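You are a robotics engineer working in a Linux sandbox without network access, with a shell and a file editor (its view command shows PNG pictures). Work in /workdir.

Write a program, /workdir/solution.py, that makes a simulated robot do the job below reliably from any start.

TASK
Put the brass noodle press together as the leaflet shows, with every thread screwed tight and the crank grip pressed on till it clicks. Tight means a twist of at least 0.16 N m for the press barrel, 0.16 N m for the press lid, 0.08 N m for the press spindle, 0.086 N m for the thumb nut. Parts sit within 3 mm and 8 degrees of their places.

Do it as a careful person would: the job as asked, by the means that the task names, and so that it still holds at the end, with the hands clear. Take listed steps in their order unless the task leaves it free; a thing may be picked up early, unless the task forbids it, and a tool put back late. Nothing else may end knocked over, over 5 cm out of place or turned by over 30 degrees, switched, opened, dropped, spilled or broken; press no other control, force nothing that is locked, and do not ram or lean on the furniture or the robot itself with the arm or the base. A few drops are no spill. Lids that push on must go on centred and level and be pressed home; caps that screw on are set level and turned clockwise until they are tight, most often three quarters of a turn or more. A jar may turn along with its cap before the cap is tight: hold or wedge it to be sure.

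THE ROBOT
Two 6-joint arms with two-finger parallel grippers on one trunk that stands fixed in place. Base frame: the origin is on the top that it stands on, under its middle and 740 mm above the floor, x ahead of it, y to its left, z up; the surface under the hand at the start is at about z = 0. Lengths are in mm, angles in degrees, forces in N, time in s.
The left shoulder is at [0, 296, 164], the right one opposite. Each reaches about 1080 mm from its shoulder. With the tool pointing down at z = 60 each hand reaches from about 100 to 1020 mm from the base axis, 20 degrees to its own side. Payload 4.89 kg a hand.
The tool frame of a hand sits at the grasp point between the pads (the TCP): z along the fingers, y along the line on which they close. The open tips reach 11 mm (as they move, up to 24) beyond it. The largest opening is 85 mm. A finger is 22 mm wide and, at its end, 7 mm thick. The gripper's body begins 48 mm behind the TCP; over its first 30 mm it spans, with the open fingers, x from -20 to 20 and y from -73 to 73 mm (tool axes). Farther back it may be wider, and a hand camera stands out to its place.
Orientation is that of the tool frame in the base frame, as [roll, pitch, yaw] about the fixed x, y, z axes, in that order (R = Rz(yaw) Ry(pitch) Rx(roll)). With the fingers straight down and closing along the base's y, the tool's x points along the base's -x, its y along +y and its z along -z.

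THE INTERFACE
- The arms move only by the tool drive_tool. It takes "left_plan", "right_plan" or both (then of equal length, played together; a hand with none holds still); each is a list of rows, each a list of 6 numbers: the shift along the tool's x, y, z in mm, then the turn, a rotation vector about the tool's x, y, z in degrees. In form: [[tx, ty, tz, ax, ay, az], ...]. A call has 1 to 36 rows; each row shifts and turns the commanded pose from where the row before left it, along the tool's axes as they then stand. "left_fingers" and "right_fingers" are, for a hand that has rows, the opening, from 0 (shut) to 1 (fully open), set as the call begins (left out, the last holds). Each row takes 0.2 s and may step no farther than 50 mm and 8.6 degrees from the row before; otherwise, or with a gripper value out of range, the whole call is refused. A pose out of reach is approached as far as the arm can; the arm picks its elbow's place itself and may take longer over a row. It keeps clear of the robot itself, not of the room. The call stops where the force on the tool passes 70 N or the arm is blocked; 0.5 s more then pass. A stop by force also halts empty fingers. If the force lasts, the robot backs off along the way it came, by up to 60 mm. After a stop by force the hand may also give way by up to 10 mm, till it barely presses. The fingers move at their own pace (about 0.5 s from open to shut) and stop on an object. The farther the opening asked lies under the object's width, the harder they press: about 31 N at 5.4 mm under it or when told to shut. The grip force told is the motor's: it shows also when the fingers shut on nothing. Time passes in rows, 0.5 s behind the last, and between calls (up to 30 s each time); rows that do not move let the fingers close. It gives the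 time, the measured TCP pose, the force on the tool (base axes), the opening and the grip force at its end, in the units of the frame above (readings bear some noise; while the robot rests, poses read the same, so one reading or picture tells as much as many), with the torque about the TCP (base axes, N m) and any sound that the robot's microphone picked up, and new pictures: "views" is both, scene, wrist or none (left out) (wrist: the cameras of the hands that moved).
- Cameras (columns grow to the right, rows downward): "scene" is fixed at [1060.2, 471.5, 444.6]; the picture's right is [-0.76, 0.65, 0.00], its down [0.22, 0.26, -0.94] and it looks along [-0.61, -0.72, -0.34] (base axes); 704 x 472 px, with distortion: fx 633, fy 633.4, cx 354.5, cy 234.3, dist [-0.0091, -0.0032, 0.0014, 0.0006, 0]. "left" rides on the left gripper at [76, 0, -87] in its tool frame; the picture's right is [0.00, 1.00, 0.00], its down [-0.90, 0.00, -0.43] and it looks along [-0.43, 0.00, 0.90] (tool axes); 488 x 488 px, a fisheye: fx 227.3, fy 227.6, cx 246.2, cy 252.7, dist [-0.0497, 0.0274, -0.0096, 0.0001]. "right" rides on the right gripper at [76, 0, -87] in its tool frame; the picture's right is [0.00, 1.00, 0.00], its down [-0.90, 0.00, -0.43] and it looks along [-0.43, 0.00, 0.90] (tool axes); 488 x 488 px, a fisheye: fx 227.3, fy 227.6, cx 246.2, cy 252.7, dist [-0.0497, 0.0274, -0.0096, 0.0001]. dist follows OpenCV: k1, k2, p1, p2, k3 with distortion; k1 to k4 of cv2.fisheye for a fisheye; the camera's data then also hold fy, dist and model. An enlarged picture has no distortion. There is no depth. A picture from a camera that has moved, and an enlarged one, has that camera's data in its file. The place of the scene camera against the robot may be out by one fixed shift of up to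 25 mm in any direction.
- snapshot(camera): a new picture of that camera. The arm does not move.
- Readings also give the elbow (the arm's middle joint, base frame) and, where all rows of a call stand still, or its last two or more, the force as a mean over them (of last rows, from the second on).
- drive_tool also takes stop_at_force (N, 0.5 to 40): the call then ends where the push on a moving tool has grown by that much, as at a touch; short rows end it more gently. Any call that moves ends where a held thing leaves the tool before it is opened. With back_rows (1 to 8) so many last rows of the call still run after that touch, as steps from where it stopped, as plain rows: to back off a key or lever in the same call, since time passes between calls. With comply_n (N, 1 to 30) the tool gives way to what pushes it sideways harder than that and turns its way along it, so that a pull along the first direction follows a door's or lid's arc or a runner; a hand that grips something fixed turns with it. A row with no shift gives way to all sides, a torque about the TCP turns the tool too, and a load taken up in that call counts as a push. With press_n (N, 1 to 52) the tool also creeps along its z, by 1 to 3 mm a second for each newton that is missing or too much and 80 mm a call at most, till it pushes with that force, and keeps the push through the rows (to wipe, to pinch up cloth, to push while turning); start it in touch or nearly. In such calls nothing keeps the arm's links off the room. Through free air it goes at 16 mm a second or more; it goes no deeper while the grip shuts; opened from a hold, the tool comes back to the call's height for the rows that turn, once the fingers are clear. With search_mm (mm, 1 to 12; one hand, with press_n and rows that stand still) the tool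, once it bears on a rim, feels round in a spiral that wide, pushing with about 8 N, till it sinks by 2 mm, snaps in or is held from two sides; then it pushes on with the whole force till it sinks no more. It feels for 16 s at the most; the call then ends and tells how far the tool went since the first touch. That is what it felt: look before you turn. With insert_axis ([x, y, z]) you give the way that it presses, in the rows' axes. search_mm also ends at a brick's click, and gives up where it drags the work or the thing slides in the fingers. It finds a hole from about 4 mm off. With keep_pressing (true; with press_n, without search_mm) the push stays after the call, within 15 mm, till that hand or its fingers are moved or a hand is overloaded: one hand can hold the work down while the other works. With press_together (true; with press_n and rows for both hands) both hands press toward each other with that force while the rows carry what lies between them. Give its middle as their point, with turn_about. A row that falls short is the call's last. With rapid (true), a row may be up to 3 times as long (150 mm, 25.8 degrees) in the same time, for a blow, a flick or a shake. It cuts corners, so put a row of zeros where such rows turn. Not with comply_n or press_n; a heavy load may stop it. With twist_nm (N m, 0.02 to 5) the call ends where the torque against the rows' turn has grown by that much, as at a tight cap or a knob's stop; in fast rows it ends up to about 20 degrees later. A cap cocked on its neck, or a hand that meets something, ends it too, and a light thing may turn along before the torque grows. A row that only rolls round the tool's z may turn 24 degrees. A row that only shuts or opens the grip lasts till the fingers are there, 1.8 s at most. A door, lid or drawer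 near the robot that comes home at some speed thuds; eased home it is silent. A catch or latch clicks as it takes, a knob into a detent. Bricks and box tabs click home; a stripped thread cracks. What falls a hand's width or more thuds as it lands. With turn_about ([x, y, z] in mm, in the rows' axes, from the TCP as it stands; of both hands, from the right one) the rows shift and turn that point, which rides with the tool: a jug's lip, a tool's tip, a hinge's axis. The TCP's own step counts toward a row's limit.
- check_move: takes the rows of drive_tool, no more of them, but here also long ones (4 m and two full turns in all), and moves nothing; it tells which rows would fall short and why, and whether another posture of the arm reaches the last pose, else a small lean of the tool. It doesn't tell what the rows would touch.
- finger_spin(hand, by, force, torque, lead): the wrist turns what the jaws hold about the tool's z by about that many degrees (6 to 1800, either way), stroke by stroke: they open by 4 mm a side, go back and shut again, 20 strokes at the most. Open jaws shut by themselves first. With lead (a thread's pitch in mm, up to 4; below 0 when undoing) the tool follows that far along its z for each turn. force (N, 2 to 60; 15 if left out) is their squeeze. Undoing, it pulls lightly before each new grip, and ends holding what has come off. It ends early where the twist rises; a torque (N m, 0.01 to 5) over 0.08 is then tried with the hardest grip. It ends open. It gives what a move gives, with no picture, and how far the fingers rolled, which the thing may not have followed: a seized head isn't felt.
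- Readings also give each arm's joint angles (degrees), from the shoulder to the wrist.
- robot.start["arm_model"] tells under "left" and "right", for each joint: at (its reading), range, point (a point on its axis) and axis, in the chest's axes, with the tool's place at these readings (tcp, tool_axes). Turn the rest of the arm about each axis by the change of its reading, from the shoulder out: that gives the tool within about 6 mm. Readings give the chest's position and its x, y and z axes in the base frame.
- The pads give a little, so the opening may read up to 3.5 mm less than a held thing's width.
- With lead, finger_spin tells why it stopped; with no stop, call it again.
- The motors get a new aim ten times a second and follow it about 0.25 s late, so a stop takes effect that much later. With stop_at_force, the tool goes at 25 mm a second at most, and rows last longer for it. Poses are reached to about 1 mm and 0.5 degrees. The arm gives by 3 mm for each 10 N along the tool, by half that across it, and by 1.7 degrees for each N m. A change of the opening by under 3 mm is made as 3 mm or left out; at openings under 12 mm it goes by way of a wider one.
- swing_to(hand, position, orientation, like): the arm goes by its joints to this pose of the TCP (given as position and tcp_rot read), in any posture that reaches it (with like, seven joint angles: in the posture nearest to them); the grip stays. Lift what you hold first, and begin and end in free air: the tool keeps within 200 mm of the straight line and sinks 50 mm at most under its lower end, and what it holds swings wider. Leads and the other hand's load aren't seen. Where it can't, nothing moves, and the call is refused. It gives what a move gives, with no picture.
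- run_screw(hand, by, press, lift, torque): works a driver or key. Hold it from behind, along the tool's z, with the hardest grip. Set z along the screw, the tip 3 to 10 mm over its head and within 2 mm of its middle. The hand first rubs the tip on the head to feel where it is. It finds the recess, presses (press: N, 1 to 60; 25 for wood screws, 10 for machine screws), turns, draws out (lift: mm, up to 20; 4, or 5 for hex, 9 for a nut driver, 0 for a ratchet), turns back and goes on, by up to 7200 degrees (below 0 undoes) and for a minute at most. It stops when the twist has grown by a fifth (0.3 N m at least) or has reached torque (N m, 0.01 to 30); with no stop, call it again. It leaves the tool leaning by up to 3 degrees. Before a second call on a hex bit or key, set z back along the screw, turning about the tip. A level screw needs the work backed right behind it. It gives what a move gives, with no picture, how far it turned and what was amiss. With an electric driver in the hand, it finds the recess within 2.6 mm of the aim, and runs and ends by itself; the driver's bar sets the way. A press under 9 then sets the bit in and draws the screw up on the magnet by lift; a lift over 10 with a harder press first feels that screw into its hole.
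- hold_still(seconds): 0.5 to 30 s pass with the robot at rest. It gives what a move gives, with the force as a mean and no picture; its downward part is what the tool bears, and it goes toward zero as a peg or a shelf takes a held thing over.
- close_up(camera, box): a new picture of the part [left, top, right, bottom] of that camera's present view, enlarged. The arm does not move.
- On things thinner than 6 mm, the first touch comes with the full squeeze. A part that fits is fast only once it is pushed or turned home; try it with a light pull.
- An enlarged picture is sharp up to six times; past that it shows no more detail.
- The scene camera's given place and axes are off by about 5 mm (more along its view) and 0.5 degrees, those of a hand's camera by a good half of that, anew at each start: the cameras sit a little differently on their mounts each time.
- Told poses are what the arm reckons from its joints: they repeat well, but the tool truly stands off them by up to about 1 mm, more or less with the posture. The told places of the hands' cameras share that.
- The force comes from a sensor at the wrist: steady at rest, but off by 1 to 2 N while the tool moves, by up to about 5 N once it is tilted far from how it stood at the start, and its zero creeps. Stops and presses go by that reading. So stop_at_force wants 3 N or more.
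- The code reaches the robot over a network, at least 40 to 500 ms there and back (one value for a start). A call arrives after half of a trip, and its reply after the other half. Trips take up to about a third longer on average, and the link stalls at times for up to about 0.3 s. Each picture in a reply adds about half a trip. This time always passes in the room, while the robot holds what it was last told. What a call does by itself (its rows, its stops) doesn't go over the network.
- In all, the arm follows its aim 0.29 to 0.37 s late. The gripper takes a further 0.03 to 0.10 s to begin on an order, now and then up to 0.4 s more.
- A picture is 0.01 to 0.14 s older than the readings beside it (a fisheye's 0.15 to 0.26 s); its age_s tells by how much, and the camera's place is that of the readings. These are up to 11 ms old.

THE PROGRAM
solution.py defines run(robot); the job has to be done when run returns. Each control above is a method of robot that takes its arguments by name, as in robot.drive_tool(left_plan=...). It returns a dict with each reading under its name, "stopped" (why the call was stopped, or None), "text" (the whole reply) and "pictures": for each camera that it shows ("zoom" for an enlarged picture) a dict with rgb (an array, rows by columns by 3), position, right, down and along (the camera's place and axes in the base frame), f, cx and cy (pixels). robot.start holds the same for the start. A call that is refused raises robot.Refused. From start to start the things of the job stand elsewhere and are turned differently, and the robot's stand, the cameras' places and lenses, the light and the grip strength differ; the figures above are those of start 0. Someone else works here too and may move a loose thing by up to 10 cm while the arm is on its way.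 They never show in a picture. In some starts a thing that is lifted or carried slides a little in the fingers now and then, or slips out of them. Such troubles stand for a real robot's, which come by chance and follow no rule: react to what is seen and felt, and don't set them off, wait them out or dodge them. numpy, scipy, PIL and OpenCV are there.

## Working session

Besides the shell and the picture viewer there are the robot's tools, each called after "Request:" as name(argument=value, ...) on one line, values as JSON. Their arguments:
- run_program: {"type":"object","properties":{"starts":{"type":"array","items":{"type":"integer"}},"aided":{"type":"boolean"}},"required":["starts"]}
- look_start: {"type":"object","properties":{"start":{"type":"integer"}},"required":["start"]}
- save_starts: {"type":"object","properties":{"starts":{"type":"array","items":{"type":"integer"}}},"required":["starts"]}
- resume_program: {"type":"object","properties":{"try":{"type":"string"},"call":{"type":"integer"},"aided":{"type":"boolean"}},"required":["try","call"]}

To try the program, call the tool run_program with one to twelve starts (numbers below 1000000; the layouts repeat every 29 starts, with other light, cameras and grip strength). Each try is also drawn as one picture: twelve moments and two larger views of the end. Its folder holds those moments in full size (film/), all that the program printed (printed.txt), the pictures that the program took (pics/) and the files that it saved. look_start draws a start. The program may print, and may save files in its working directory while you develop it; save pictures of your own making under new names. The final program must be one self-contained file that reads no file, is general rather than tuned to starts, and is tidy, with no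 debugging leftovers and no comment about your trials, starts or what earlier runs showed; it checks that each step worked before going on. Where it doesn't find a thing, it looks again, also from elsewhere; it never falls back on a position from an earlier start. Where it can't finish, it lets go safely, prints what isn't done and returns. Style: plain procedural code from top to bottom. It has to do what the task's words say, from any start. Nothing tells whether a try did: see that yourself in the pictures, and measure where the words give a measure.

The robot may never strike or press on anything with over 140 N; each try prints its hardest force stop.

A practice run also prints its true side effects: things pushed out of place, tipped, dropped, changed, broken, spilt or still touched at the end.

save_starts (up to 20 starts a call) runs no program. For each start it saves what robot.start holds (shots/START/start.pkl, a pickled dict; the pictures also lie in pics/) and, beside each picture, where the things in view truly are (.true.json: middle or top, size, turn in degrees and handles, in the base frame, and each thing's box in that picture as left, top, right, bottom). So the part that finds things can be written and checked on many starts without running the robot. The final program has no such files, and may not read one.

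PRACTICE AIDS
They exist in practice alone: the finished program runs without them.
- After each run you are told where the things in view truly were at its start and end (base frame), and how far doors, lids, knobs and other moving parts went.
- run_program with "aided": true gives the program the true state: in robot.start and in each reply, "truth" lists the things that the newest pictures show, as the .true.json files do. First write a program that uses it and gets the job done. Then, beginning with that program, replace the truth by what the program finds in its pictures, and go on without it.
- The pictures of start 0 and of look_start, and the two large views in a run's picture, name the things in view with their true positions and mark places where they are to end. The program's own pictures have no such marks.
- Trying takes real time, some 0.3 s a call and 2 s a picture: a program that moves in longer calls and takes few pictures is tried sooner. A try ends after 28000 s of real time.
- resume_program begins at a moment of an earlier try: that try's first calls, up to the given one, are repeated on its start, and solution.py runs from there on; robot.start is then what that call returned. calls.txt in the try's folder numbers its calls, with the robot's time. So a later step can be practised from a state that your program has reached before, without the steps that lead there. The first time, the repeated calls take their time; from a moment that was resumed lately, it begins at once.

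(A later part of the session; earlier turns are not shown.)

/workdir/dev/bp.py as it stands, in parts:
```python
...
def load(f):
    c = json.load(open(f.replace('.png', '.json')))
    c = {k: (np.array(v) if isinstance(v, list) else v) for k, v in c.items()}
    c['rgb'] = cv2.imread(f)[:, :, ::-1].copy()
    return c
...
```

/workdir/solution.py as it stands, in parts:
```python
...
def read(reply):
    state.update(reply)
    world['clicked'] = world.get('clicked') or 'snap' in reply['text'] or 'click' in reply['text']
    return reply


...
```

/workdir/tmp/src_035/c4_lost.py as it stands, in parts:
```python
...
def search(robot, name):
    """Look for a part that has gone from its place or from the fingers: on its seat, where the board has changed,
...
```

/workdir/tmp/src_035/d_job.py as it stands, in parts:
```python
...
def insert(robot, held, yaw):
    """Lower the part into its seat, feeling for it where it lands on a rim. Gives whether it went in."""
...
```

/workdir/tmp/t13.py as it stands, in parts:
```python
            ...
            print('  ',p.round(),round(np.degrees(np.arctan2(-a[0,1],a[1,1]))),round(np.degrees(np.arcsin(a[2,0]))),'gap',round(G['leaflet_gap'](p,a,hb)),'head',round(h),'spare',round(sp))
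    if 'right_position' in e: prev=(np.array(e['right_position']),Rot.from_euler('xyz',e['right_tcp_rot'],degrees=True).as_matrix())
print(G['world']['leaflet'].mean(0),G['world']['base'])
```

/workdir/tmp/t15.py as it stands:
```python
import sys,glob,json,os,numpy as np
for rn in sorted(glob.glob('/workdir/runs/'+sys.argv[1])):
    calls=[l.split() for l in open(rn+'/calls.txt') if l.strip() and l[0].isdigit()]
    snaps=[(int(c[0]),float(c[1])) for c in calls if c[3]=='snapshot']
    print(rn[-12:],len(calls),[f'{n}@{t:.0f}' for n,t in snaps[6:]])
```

```bash
cd /workdir; cat > tmp/t16.py <<'E'
import sys,glob,json,os,numpy as np,cv2
rows=[]
for rn in sorted(glob.glob('/workdir/runs/'+sys.argv[1])):
    calls=[l.split() for l in open(rn+'/calls.txt') if l.strip() and l[0].isdigit()]
    T={int(c[0]):float(c[1]) for c in calls}
    snaps=[int(c[0]) for c in calls if c[3]=='snapshot'][7:]
    ev=[n for n in snaps if all(n+2*k in snaps for k in range(4))]
    zooms=sorted(glob.glob(rn+'/pics/*_zoom.png')); num=[int(os.path.basename(z)[:3])-1 for z in zooms]
    for n in ev:
        before=[i for i,k in enumerate(num) if k<n][-5:]; after=[i for i,k in enumerate(num) if k>n][:2]
        ims=[]
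        for i in before+after:
            im=cv2.resize(cv2.imread(zooms[i]),(200,200),interpolation=cv2.INTER_AREA)
            z=json.load(open(zooms[i][:-3]+'json'))['position'][2]
            cv2.putText(im,f'{rn[-3:]} #{num[i]} {T[num[i]]:.0f}s z{z:.0f}',(2,14),0,0.45,(0,255,255) if i in before else (255,255,0),1,cv2.LINE_AA)
            ims.append(im)
        rows.append(np.hstack(ims))
for k in range(0,len(rows),7): cv2.imwrite(f'/workdir/tmp/ev{k//7}.png',np.vstack(rows[k:k+7]))
print(len(rows))
E
python3 tmp/t16.py '035_*'
```

```text
13
```

View /workdir/tmp/ev0.png

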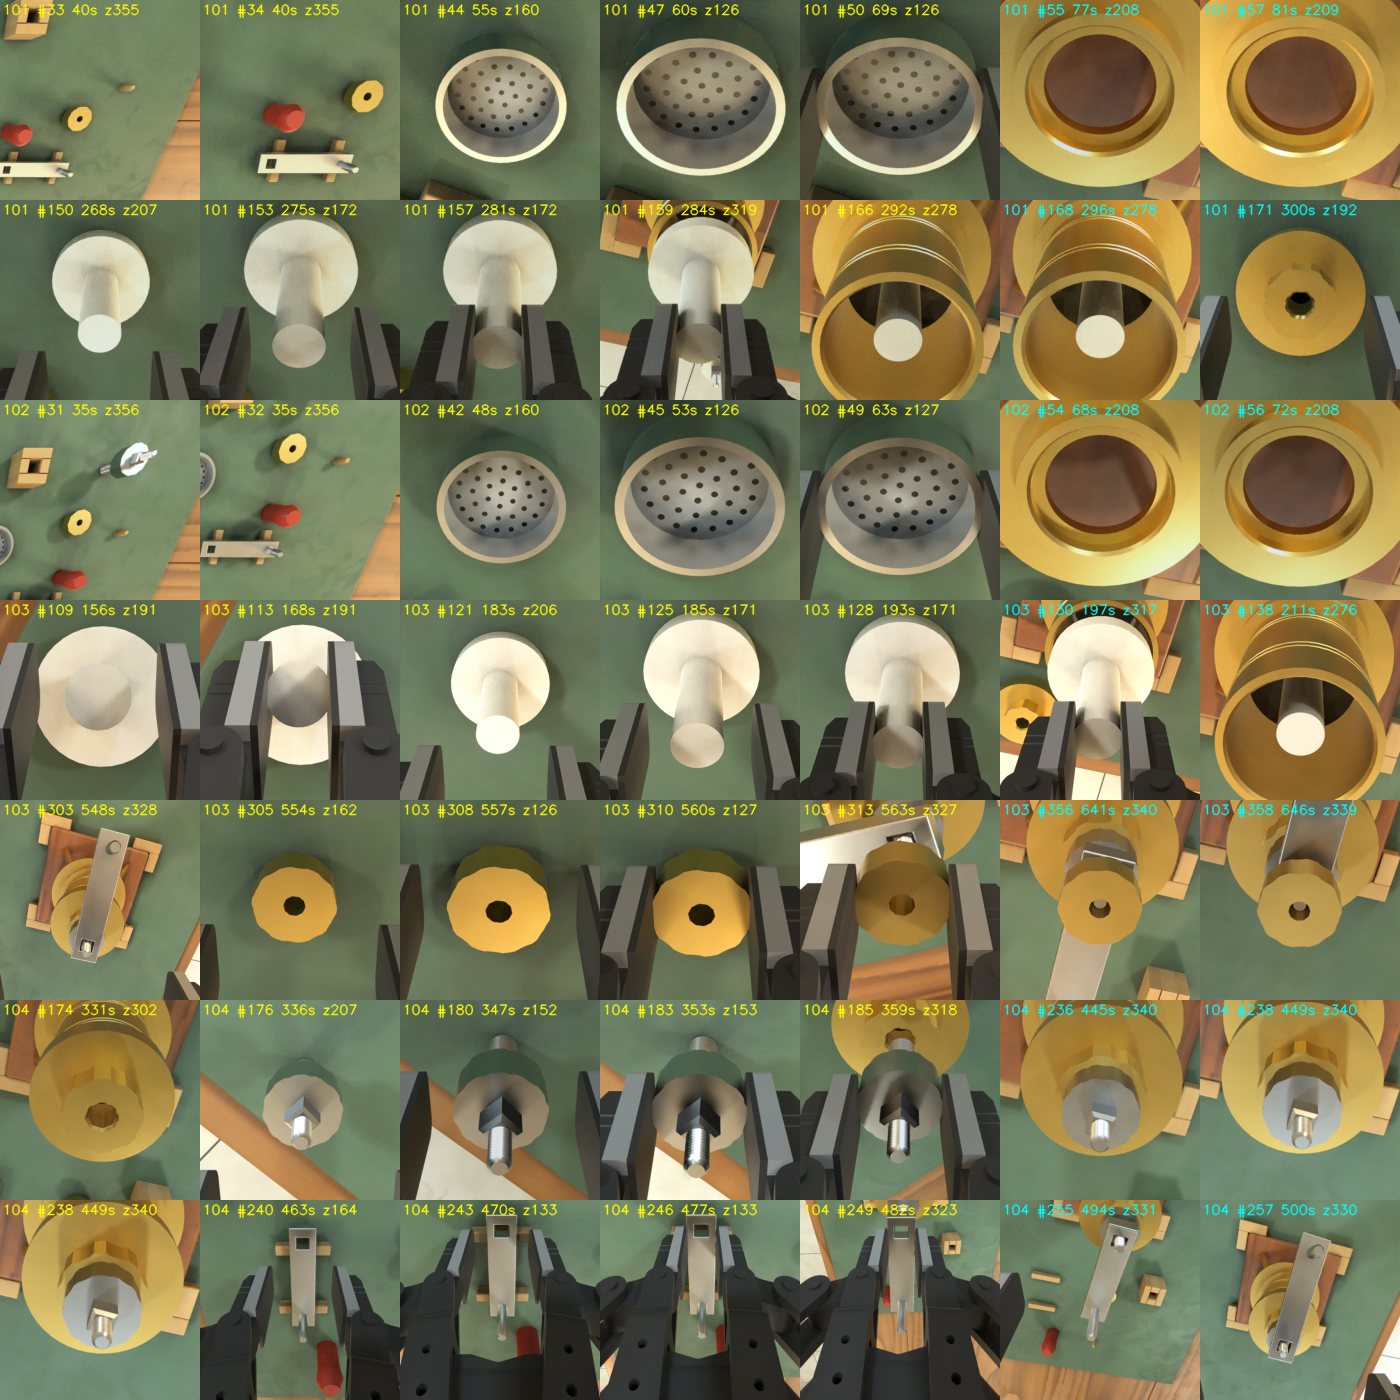

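View /workdir/tmp/ev1.png

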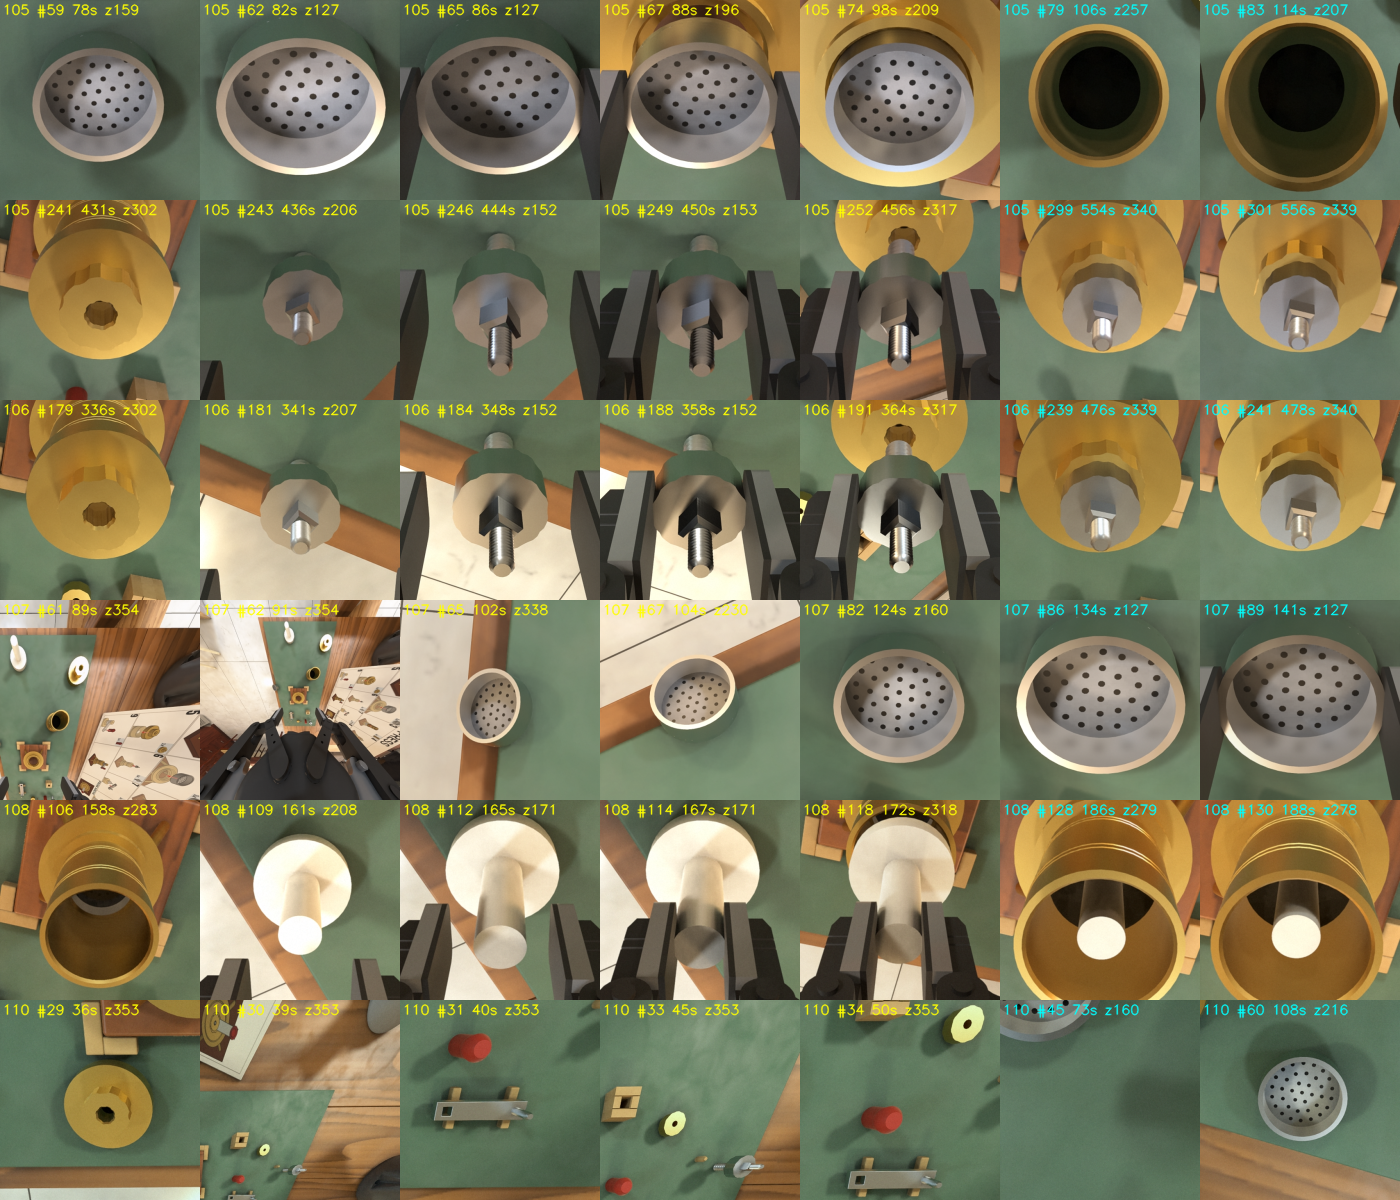

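```bash
cd /workdir; cat > tmp/t16.py <<'E'
import sys,glob,json,os,numpy as np,cv2
rows=[]
for rn in sorted(glob.glob('/workdir/runs/'+sys.argv[1])):
    files=sorted(glob.glob(rn+'/pics/*_zoom.png')+glob.glob(rn+'/pics/*_right.png'))
    isn=[f.endswith('right.png') for f in files]; idx=[i for i,s in enumerate(isn) if s][8:]
    ev=[i for i in idx if all(i+k in idx for k in range(4)) and i-1 not in idx]
    for n in ev:
        before=list(range(n-5,n)); after=[n+4,n+5]
        ims=[]
        for i in before+after:
            im=cv2.resize(cv2.imread(files[i]),(200,200),interpolation=cv2.INTER_AREA)
            z=json.load(open(files[i][:-3]+'json'))['position'][2]
            cv2.putText(im,f'{rn[-3:]} #{os.path.basename(files[i])[:3]} z{z:.0f}',(2,14),0,0.45,(0,255,255) if i in before else (255,255,0),1,cv2.LINE_AA)
            ims.append(im)
        rows.append(np.hstack(ims))
for k in range(0,len(rows),7): cv2.imwrite(f'/workdir/tmp/ev{k//7}.png',np.vstack(rows[k:k+7]))
print(len(rows))
E
python3 tmp/t16.py '035_*'
```

```text
13
```

View /workdir/tmp/ev0.png

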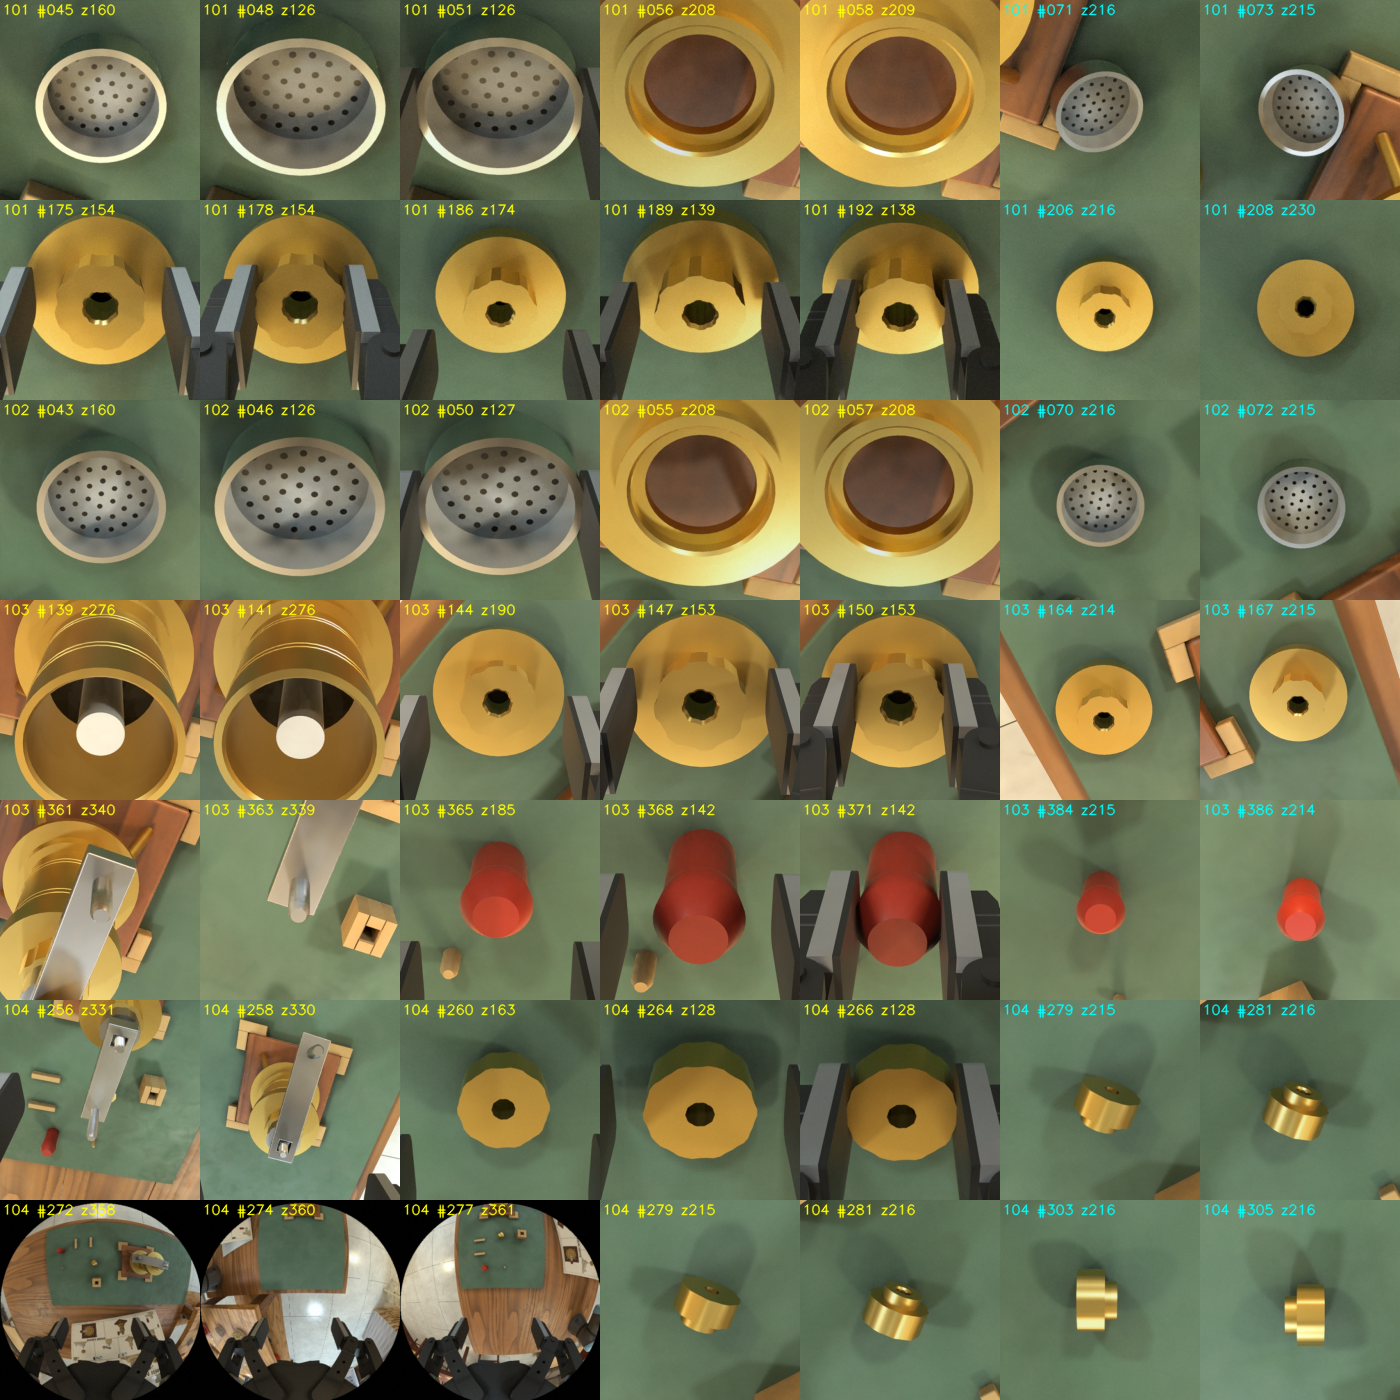

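View /workdir/tmp/ev1.png

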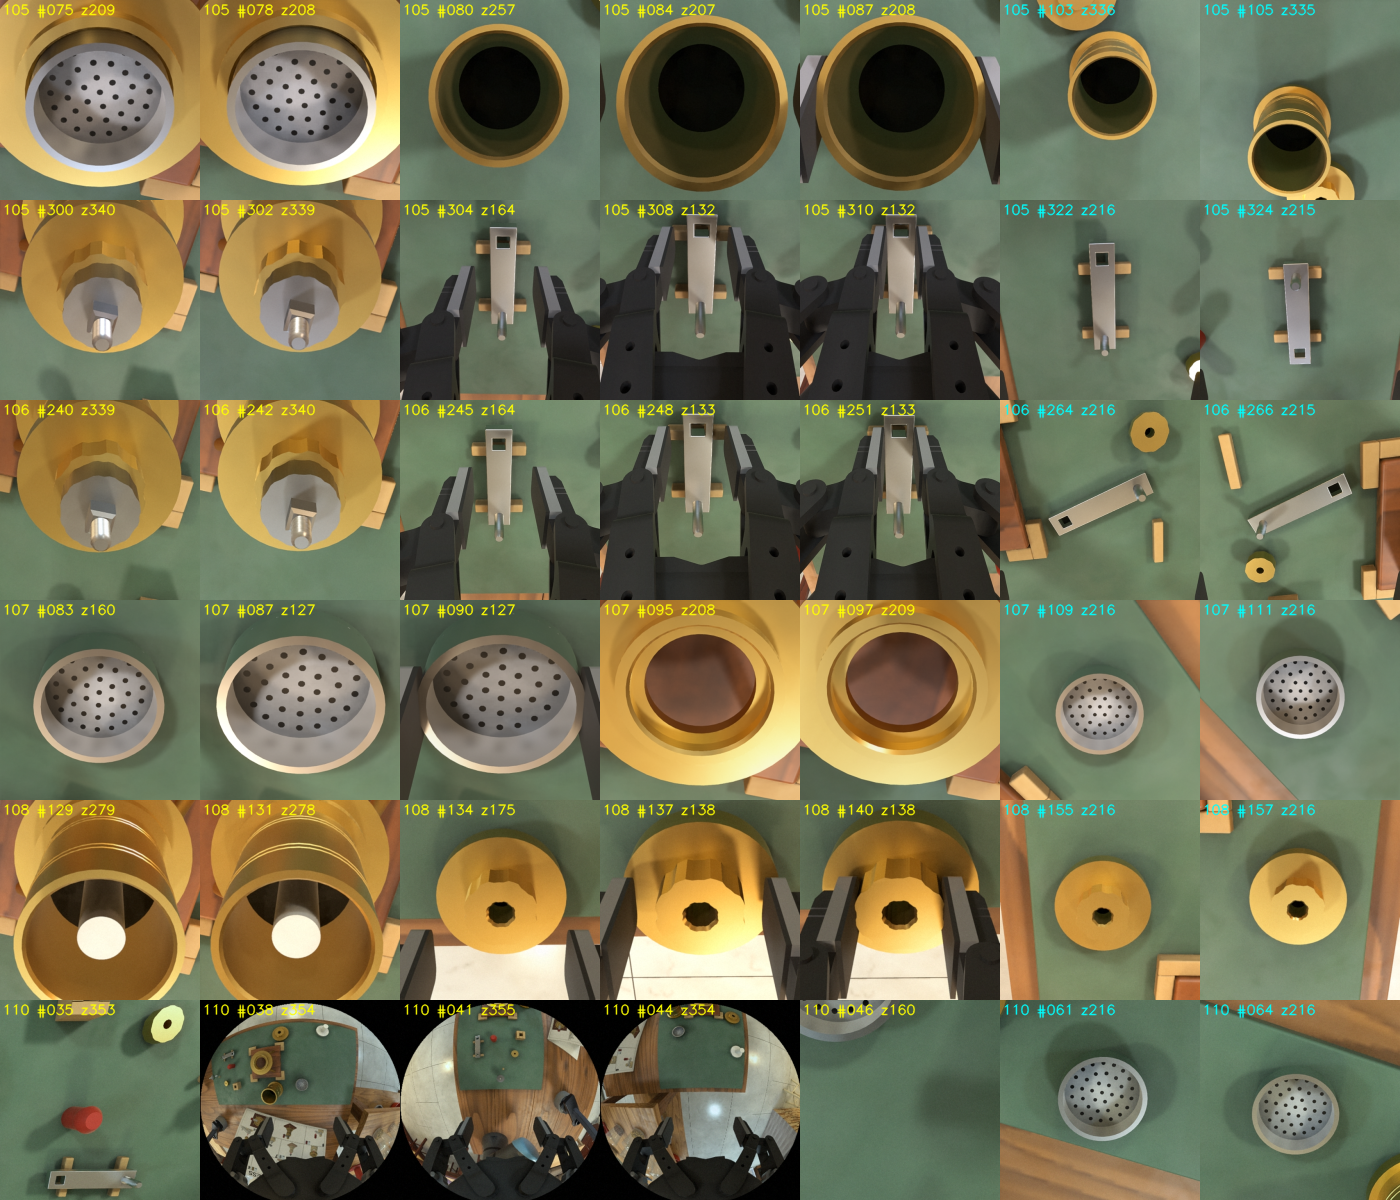

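```bash
cd /workdir; python3 tmp/t15.py '032_*' | cut -c1-170; for r in runs/034_* runs/031_*; do echo $r $(grep -c "LOST" $r/log.txt) $(grep "LOST" $r/log.txt | cut -c1-70 | tr '\n' ';'); done
cat > tmp/t17.py <<'E'
import sys,re; sys.path.insert(0,'/workdir/dev')
from lib import *
import lib
for rn in [r for p in sys.argv[1:] for r in sorted(glob.glob('/workdir/runs/'+p))]:
    if not os.path.exists(rn+'/record.pkl'): continue
    prev=None
    for e in load(rn):
        if e['method']=='drive_tool' and e.get('stopped') and re.search('left the|slip|leave',str(e['stopped'])):
            print(rn[-11:],e['t'],e['tag'],'grip before',prev.get('right_gripper_force'),prev.get('right_width'),'at',np.round(e['right_position']),'F',e['right_wrist_force'],'|',e['stopped'][:70],'| leant' if 'leant' in e['text'] else '')
        if 'right_width' in e: prev=e
E
python3 tmp/t17.py '034_*' '031_*'
```

```text
/032_start20 84 ['37@40', '40@44', '45@48', '50@52', '53@54', '55@56', '57@60', '59@64', '61@67', '64@69', '67@73', '69@77', '72@81', '75@84', '80@88']
/032_start21 302 ['35@55']
/032_start22 316 ['37@47']
/032_start23 335 ['35@44', '154@239', '156@243', '158@248', '160@253']
/032_start24 308 ['34@42']
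/032_start25 334 ['36@50', '67@98', '69@101', '71@105', '73@109']
/032_start26 335 ['34@41', '229@384', '231@386', '233@389', '235@393']
/032_start27 354 ['35@44', '168@271', '170@274', '172@277', '174@281', '246@421', '248@423', '250@427', '252@431']
/032_start28 392 ['35@42', '228@362', '230@365', '232@368', '234@372', '246@422', '248@426', '250@429', '252@433', '264@484', '266@488', '268@491', '270@495']
/032_start74 363 ['35@45', '51@72', '53@74', '55@78', '57@82']
/032_start78 80 ['36@45', '39@49', '43@54', '48@58', '51@61', '53@63', '55@67', '57@71', '59@74', '62@77', '65@82', '67@86', '70@90', '72@94', '77@98']
/032_start84 323 ['35@46', '70@103', '72@105', '74@109', '76@113']
runs/034_start10 0
runs/034_start20 1 126 LOST die [ 472. -138. 77.] True;
runs/034_start22 0
runs/034_start23 1 166 LOST lid [631. -33. 110.] True;
runs/034_start49 2 122 LOST die [ 466. -134. 77.] True;335 LOST piston [ 497. -325. 156.] True;
runs/034_start51 0
runs/034_start78 0
runs/034_start80 0
runs/031_start17 0
runs/031_start19 0
runs/031_start2 0
runs/031_start8 0
034_start20 125.6  grip before 28.2 45.5 at [ 472. -138.  107.] F [-1.4, -0.3, 0.3] | stopped in row 5 (right hand): the held thing left the tool; the comma 
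034_start23 165.7  grip before 33.8 30.4 at [631. -33. 151.] F [0.4, 0.1, -0.3] | stopped in row 4 (right hand): the held thing left the tool; the comma 
034_start49 122.3  grip before 20.8 45.6 at [ 466. -134.  106.] F [-0.5, 0.4, -0.4] | stopped in row 5 (right hand): the held thing left the tool; the comma 
034_start49 335.1  grip before 21.0 16.0 at [ 497. -325.  230.] F [-0.2, -0.2, -0.4] | stopped in row 6 (right hand): the held thing left the tool; the comma 
/031_start2 215.7  grip before 25.7 16.0 at [ 552. -307.  213.] F [0.8, 0.0, 0.1] | stopped in row 5 (right hand): the held thing left the tool; the comma 
/031_start2 531.3  grip before 0.3 17.7 at [635.  13.  71.] F [0.5, 0.0, -0.4] | stopped in row 1 (right hand): the held thing left the tool; the comma 
```

```bash
cd /workdir; cat > tmp/t18.py <<'E'
import sys,re; sys.path.insert(0,'/workdir/dev')
from lib import *
import lib
runs=[r for r in sorted(glob.glob('/workdir/runs/0*')) if os.path.exists(r+'/record.pkl')]
for rn in runs[int(sys.argv[1])::2]:
    src=open(rn+'/solution.py').read() if os.path.exists(rn+'/solution.py') else ''
    hook='HOOK' if re.search(r'DROPS|swivel|_drop',src[-6000:]) else ''
    prev=None; lifts=0; held=False; out=[]; t0=None; p0=None; counted=False
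    try: R=load(rn)
    except Exception as ex: continue
    for e in R:
        if 'right_width' not in e: continue
        pos=np.array(e['right_position'])
        g=e['right_width']>2.5 and e['right_gripper_force']>5
        left=e['method']=='drive_tool' and e.get('stopped') and 'left the' in str(e['stopped'])
        if held and not counted and (pos[2]>p0[2]+8 or left): lifts+=1; counted=True
        if left and held:
            n=len(e['kw'].get('right_plan',[])); row=re.search(r'row (\d+)',e['stopped'])
            out.append('lift%d w%.0f f%.0f dz%.0f dxy%.0f row%s/%d'%(lifts,prev['right_width'],prev['right_gripper_force'],pos[2]-p0[2],np.linalg.norm((pos-p0)[:2]),row and row[1],n))
        if g and not held: p0=pos; counted=False
        held=g; prev=e
    print(rn.split('/')[-1],hook,'lifts',lifts,' | '.join(out),flush=True)
E
(python3 tmp/t18.py 0 > tmp/o0.txt & python3 tmp/t18.py 1 > tmp/o1.txt; wait); sort tmp/o0.txt tmp/o1.txt | grep -v HOOK | grep 'lift[0-9]' | cut -c1-200; sort tmp/o0.txt tmp/o1.txt | grep -v HOOK | wc -l;  sort tmp/o0.txt tmp/o1.txt | grep HOOK | wc -l
```

```text
017_start18  lifts 11 lift3 w54 f41 dz74 dxy26 row5/15
017_start5  lifts 11 lift1 w46 f37 dz11 dxy55 row3/3
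018_start12  lifts 11 lift5 w30 f28 dz114 dxy0 row5/17 | lift9 w26 f28 dz169 dxy0 row7/20
019_start30  lifts 12 lift7 w18 f32 dz126 dxy1 row5/14 | lift9 w18 f32 dz174 dxy0 row7/21
019_start31  lifts 11 lift5 w32 f37 dz120 dxy0 row5/16 | lift9 w25 f37 dz199 dxy140 row10/16
019_start38  lifts 9 lift2 w54 f31 dz75 dxy26 row5/15
020_start46  lifts 8 lift6 w18 f26 dz190 dxy114 row12/14 | lift8 w26 f26 dz148 dxy1 row6/17
020_start47  lifts 10 lift10 w23 f44 dz210 dxy107 row12/12
020_start66  lifts 9 lift1 w46 f30 dz66 dxy32 row5/9
020_start70  lifts 10 lift4 w16 f36 dz146 dxy165 row9/11
021_start9  lifts 8 lift2 w54 f40 dz29 dxy1 row1/1 | lift5 w26 f40 dz134 dxy0 row3/3
029_start32  lifts 13 lift9 w18 f29 dz188 dxy26 row9/14 | lift11 w25 f28 dz49 dxy69 row5/6
029_start64  lifts 9 lift5 w26 f30 dz138 dxy0 row6/15
029_start65  lifts 12 lift3 w53 f22 dz75 dxy50 row5/19
029_start73  lifts 9 lift6 w18 f41 dz179 dxy1 row7/14
034_start20  lifts 12 lift2 w46 f28 dz65 dxy38 row5/9
034_start23  lifts 9 lift4 w30 f34 dz98 dxy0 row4/15
034_start49  lifts 15 lift2 w46 f21 dz65 dxy32 row5/9 | lift7 w16 f21 dz143 dxy12 row6/13
76
34
```

```bash
cd /workdir; for s in 20 49 78; do echo == $s; awk '$1>85 && $1<175' runs/034_start$s/log.txt | grep -v "^ *[0-9]* loose\|spots" | cut -c1-170 | head -14; done
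cat > tmp/t19.py <<'E'
import sys,re; sys.path.insert(0,'/workdir/dev')
from lib import *
for rn,t0,t1 in (('034_start20',119,127),('034_start49',116,123),('020_start66',0,75)):
    print(rn); R=load('/workdir/runs/'+rn)
    for e in R:
        if t0<e['t']<t1 and e['method']=='drive_tool' and (rn[:3]!='020' or e.get('stopped')):
            print(' ',e['t'],e['right_position'],e['right_tcp_rot'],e['right_wrist_force'],e['right_width'],e['right_gripper_force'])
            if e.get('stopped'): print('    ',np.round(e['kw']['right_plan'],0).tolist()); print('    ',e['text'][:420].replace('\n',' '))
E
python3 tmp/t19.py
```

```text
== 20
98    . {'stop_at_force': 12} the right upper arm leant on something, up to 8 N
100    . {'stop_at_force': 5} the right upper arm leant on something, up to 20 N
102    . {'right_fingers': 0.0} the right upper arm leant on something, up to 8 N
102 rest die 19.7 [ 430. -117.   34.] -68 -45 from 0 -15
109    . {} the right upper arm leant on something, up to 7 N
111    . {'stop_at_force': 3} stopped in row 8: the force on the tool changed by as much as was asked
112 put down die [ 0.4 -0.7  2.1] 0
121 centre die yaw 22 tilt 0 opening 62.0 [ 0.48 -0.27  0.  ]
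124 taken die 0.95 lean 0.2 in tool [ 0.73  0.1  29.31]
126    . {} stopped in row 5: the held thing left the tool; the commanded pose is now the measured one
126 LOST die [ 472. -138.   77.] True
145 FALLEN die [ 432. -127.   12.] 0 0.83 0
== 49
91    . {'right_fingers': 0.7294117647058823} the right upper arm leant on something, up to 5 N
97    . {'stop_at_force': 5} the right upper arm leant on something, up to 16 N
99    . {'right_fingers': 0.0} the right upper arm leant on something, up to 16 N
99 rest die 18.4 [ 431. -116.   34.] -68 -45 from -1 -15
105    . {} the right upper arm leant on something, up to 14 N
107    . {'stop_at_force': 3} stopped in row 7: the force on the tool changed by as much as was asked
108 put down die [-0.5 -0.4  1.8] 0
117 centre die yaw 22 tilt 0 opening 62.0 [-0.5   0.25  0.  ]
120 taken die 0.92 lean 0.2 in tool [-2.000e-01  2.000e-02  2.943e+01]
122    . {} stopped in row 5: the held thing left the tool; the commanded pose is now the measured one
122 LOST die [ 466. -134.   77.] True
143 FALLEN die [ 434. -125.   12.] 179 0.73 0
143 TURN die 42 [ 431. -114.   37.] -72 -45 55 62.0
170 rest die 40.2 [ 441. -113.   42.] -72 55 from -72 -45
== 78
112 rest die 17.2 [ 433. -177.   34.] -76 -45 from 0 -15
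121    . {'stop_at_force': 3} stopped in row 8: the force on the tool changed by as much as was asked
122 put down die [-0.1 -0.1  1.8] 0
132 centre die yaw 14 tilt 0 opening 62.0 [-0.27  0.17 -0.  ]
135 taken die 0.94 lean 0.0 in tool [ 0.21  0.09 29.77]
138 held die [-0.  -0.1  0. ] lean 0.4 0.94 err [ 0.   0.7 -0.3] tilt 0
143    . {'stop_at_force': 4} stopped in row 9: the force on the tool changed by as much as was asked
143 down die [-0.05  0.02  0.04] [0.2, -0.2, 1.0]
152 on press die [-0.32  0.03  0.25] lean 0.0 0.94
152 target [ 564.97 -159.85    0.  ] None
159 centre barrel yaw -3 tilt 0 opening 70.0 [0.19 0.22 0.  ]
161 taken barrel 0.89 lean 0.1 in tool [-0.36 -0.21 82.18]
166 held barrel [0.2 0.1 0.1] lean 0.4 0.83 err [-0.   0.1  1.2] tilt 1
171    . {'stop_at_force': 4} stopped in row 12: the force on the tool changed by as much as was asked
034_start20Traceback (most recent call last):
  File "/workdir/tmp/t19.py", line 6, in <module>
    if t0<e['t']<t1 and e['method']=='drive_tool' and (rn[:3]!='020' or e.get('stopped')):
          ~^^^^^
KeyError: 't'
```

```bash
cd /workdir; sed -i "s/if t0<e\['t'\]<t1/if t0<e.get('t',-1)<t1/" tmp/t19.py; python3 tmp/t19.py
```

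```text
034_start20
  120.6 [434.0, -128.5, 41.0] [179.8, 0.2, -158.4] [-0.8, -0.2, -0.5] 63.2 0.1
  121.8 [435.2, -128.9, 41.1] [179.8, 0.2, -158.4] [-1.1, -0.1, -0.8] 63.2 0.1
  123.7 [435.1, -128.8, 41.4] [179.8, 0.2, -158.4] [-0.7, 0.0, 0.0] 45.5 28.2
  125.6 [472.4, -137.8, 106.6] [179.7, -0.2, -160.5] [-1.4, -0.3, 0.3] 0.0 21.1
     [[0.0, 0.0, -21.0, 0.0, 0.0, 0.0], [0.0, 0.0, -21.0, 0.0, 0.0, 0.0], [0.0, 0.0, -21.0, 0.0, 0.0, 0.0], [-22.0, -15.0, -1.0, 0.0, 0.0, 2.0], [-23.0, -15.0, -1.0, 0.0, 0.0, 2.0], [-23.0, -14.0, -1.0, 0.0, 0.0, 2.0], [-23.0, -13.0, -1.0, 0.0, 0.0, 2.0], [-24.0, -13.0, -1.0, 0.0, 0.0, 2.0], [0.0, 0.0, 0.0, 0.0, 0.0, 0.0]]
     t: 125.6 left_position: [389.9, 285.4, 620.1] left_tcp_rot: [-179.9, 0.0, -180.0] left_wrist_force: [-0.4, 0.0, -0.2] left_wrist_torque: [0.0, -0.03, 0.0] left_width: 85.2 left_gripper_force: 0.1 left_joint angles: [0.0, -6.5, 0.0, 51.8, 45.3, 89.9, 0.0] left_elbow: [10.9, 413.0, 585.8] right_position: [472.4, -137.8, 106.6] right_tcp_rot: [179.7, -0.2, -160.5] right_wrist_force: [-1.4, -0.3, 0.3] right_wrist_torque:
034_start49
  117.4 [435.9, -126.3, 41.0] [179.9, 0.0, -158.1] [-0.4, 1.4, 0.4] 63.2 0.0
  118.6 [434.9, -125.4, 40.9] [179.9, 0.0, -158.1] [0.0, 0.5, 0.3] 63.2 0.0
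  120.5 [434.9, -125.4, 41.1] [179.8, 0.0, -158.1] [-1.1, 0.3, 0.1] 45.6 20.8
  122.3 [465.6, -134.2, 106.2] [179.6, -0.3, -160.1] [-0.5, 0.4, -0.4] 0.0 14.9
     [[0.0, 0.0, -21.0, 0.0, 0.0, 0.0], [0.0, 0.0, -21.0, 0.0, 0.0, 0.0], [0.0, 0.0, -21.0, 0.0, 0.0, 0.0], [-22.0, -16.0, -1.0, 0.0, 0.0, 2.0], [-22.0, -15.0, -1.0, 0.0, 0.0, 2.0], [-22.0, -15.0, -1.0, 0.0, 0.0, 2.0], [-23.0, -14.0, -1.0, 0.0, 0.0, 2.0], [-23.0, -13.0, -1.0, 0.0, 0.0, 2.0], [0.0, 0.0, 0.0, 0.0, 0.0, 0.0]]
     t: 122.3 left_position: [391.0, 286.5, 619.6] left_tcp_rot: [-180.0, 0.1, 180.0] left_wrist_force: [0.3, 0.1, -0.3] left_wrist_torque: [0.01, 0.05, 0.0] left_width: 85.2 left_gripper_force: 0.2 left_joint angles: [-0.1, -6.6, 0.0, 52.0, 45.5, 90.0, -0.1] left_elbow: [11.0, 413.1, 586.2] right_position: [465.6, -134.2, 106.2] right_tcp_rot: [179.6, -0.3, -160.1] right_wrist_force: [-0.5, 0.4, -0.4] right_wrist_torque:
020_start66
  56.9 [461.7, -158.4, 107.0] [-179.9, 0.0, -162.9] [-0.1, 0.6, 0.2] 0.0 25.0
     [[0.0, 0.0, -21.0, 0.0, 0.0, 0.0], [0.0, 0.0, -21.0, 0.0, 0.0, 0.0], [0.0, 0.0, -21.0, 0.0, 0.0, 0.0], [-25.0, -9.0, -1.0, 0.0, 0.0, 1.0], [-25.0, -9.0, -1.0, 0.0, 0.0, 1.0], [-26.0, -8.0, -1.0, 0.0, 0.0, 1.0], [-26.0, -8.0, -1.0, 0.0, 0.0, 1.0], [-26.0, -8.0, -1.0, 0.0, 0.0, 1.0], [0.0, 0.0, 0.0, 0.0, 0.0, 0.0]]
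     t: 56.9 left_position: [450.2, 419.1, 359.4] left_tcp_rot: [-180.0, 0.0, -180.0] left_wrist_force: [0.6, -0.8, 0.6] left_wrist_torque: [0.11, 0.07, 0.01] left_width: 85.0 left_gripper_force: 0.0 left_joint angles: [-20.0, -17.0, 0.0, 102.4, 85.5, 90.0, -20.0] left_elbow: [-53.9, 371.0, 569.8] right_position: [461.7, -158.4, 107.0] right_tcp_rot: [-179.9, 0.0, -162.9] right_wrist_force: [-0.1, 0.6, 0.2] right_wrist_to
```

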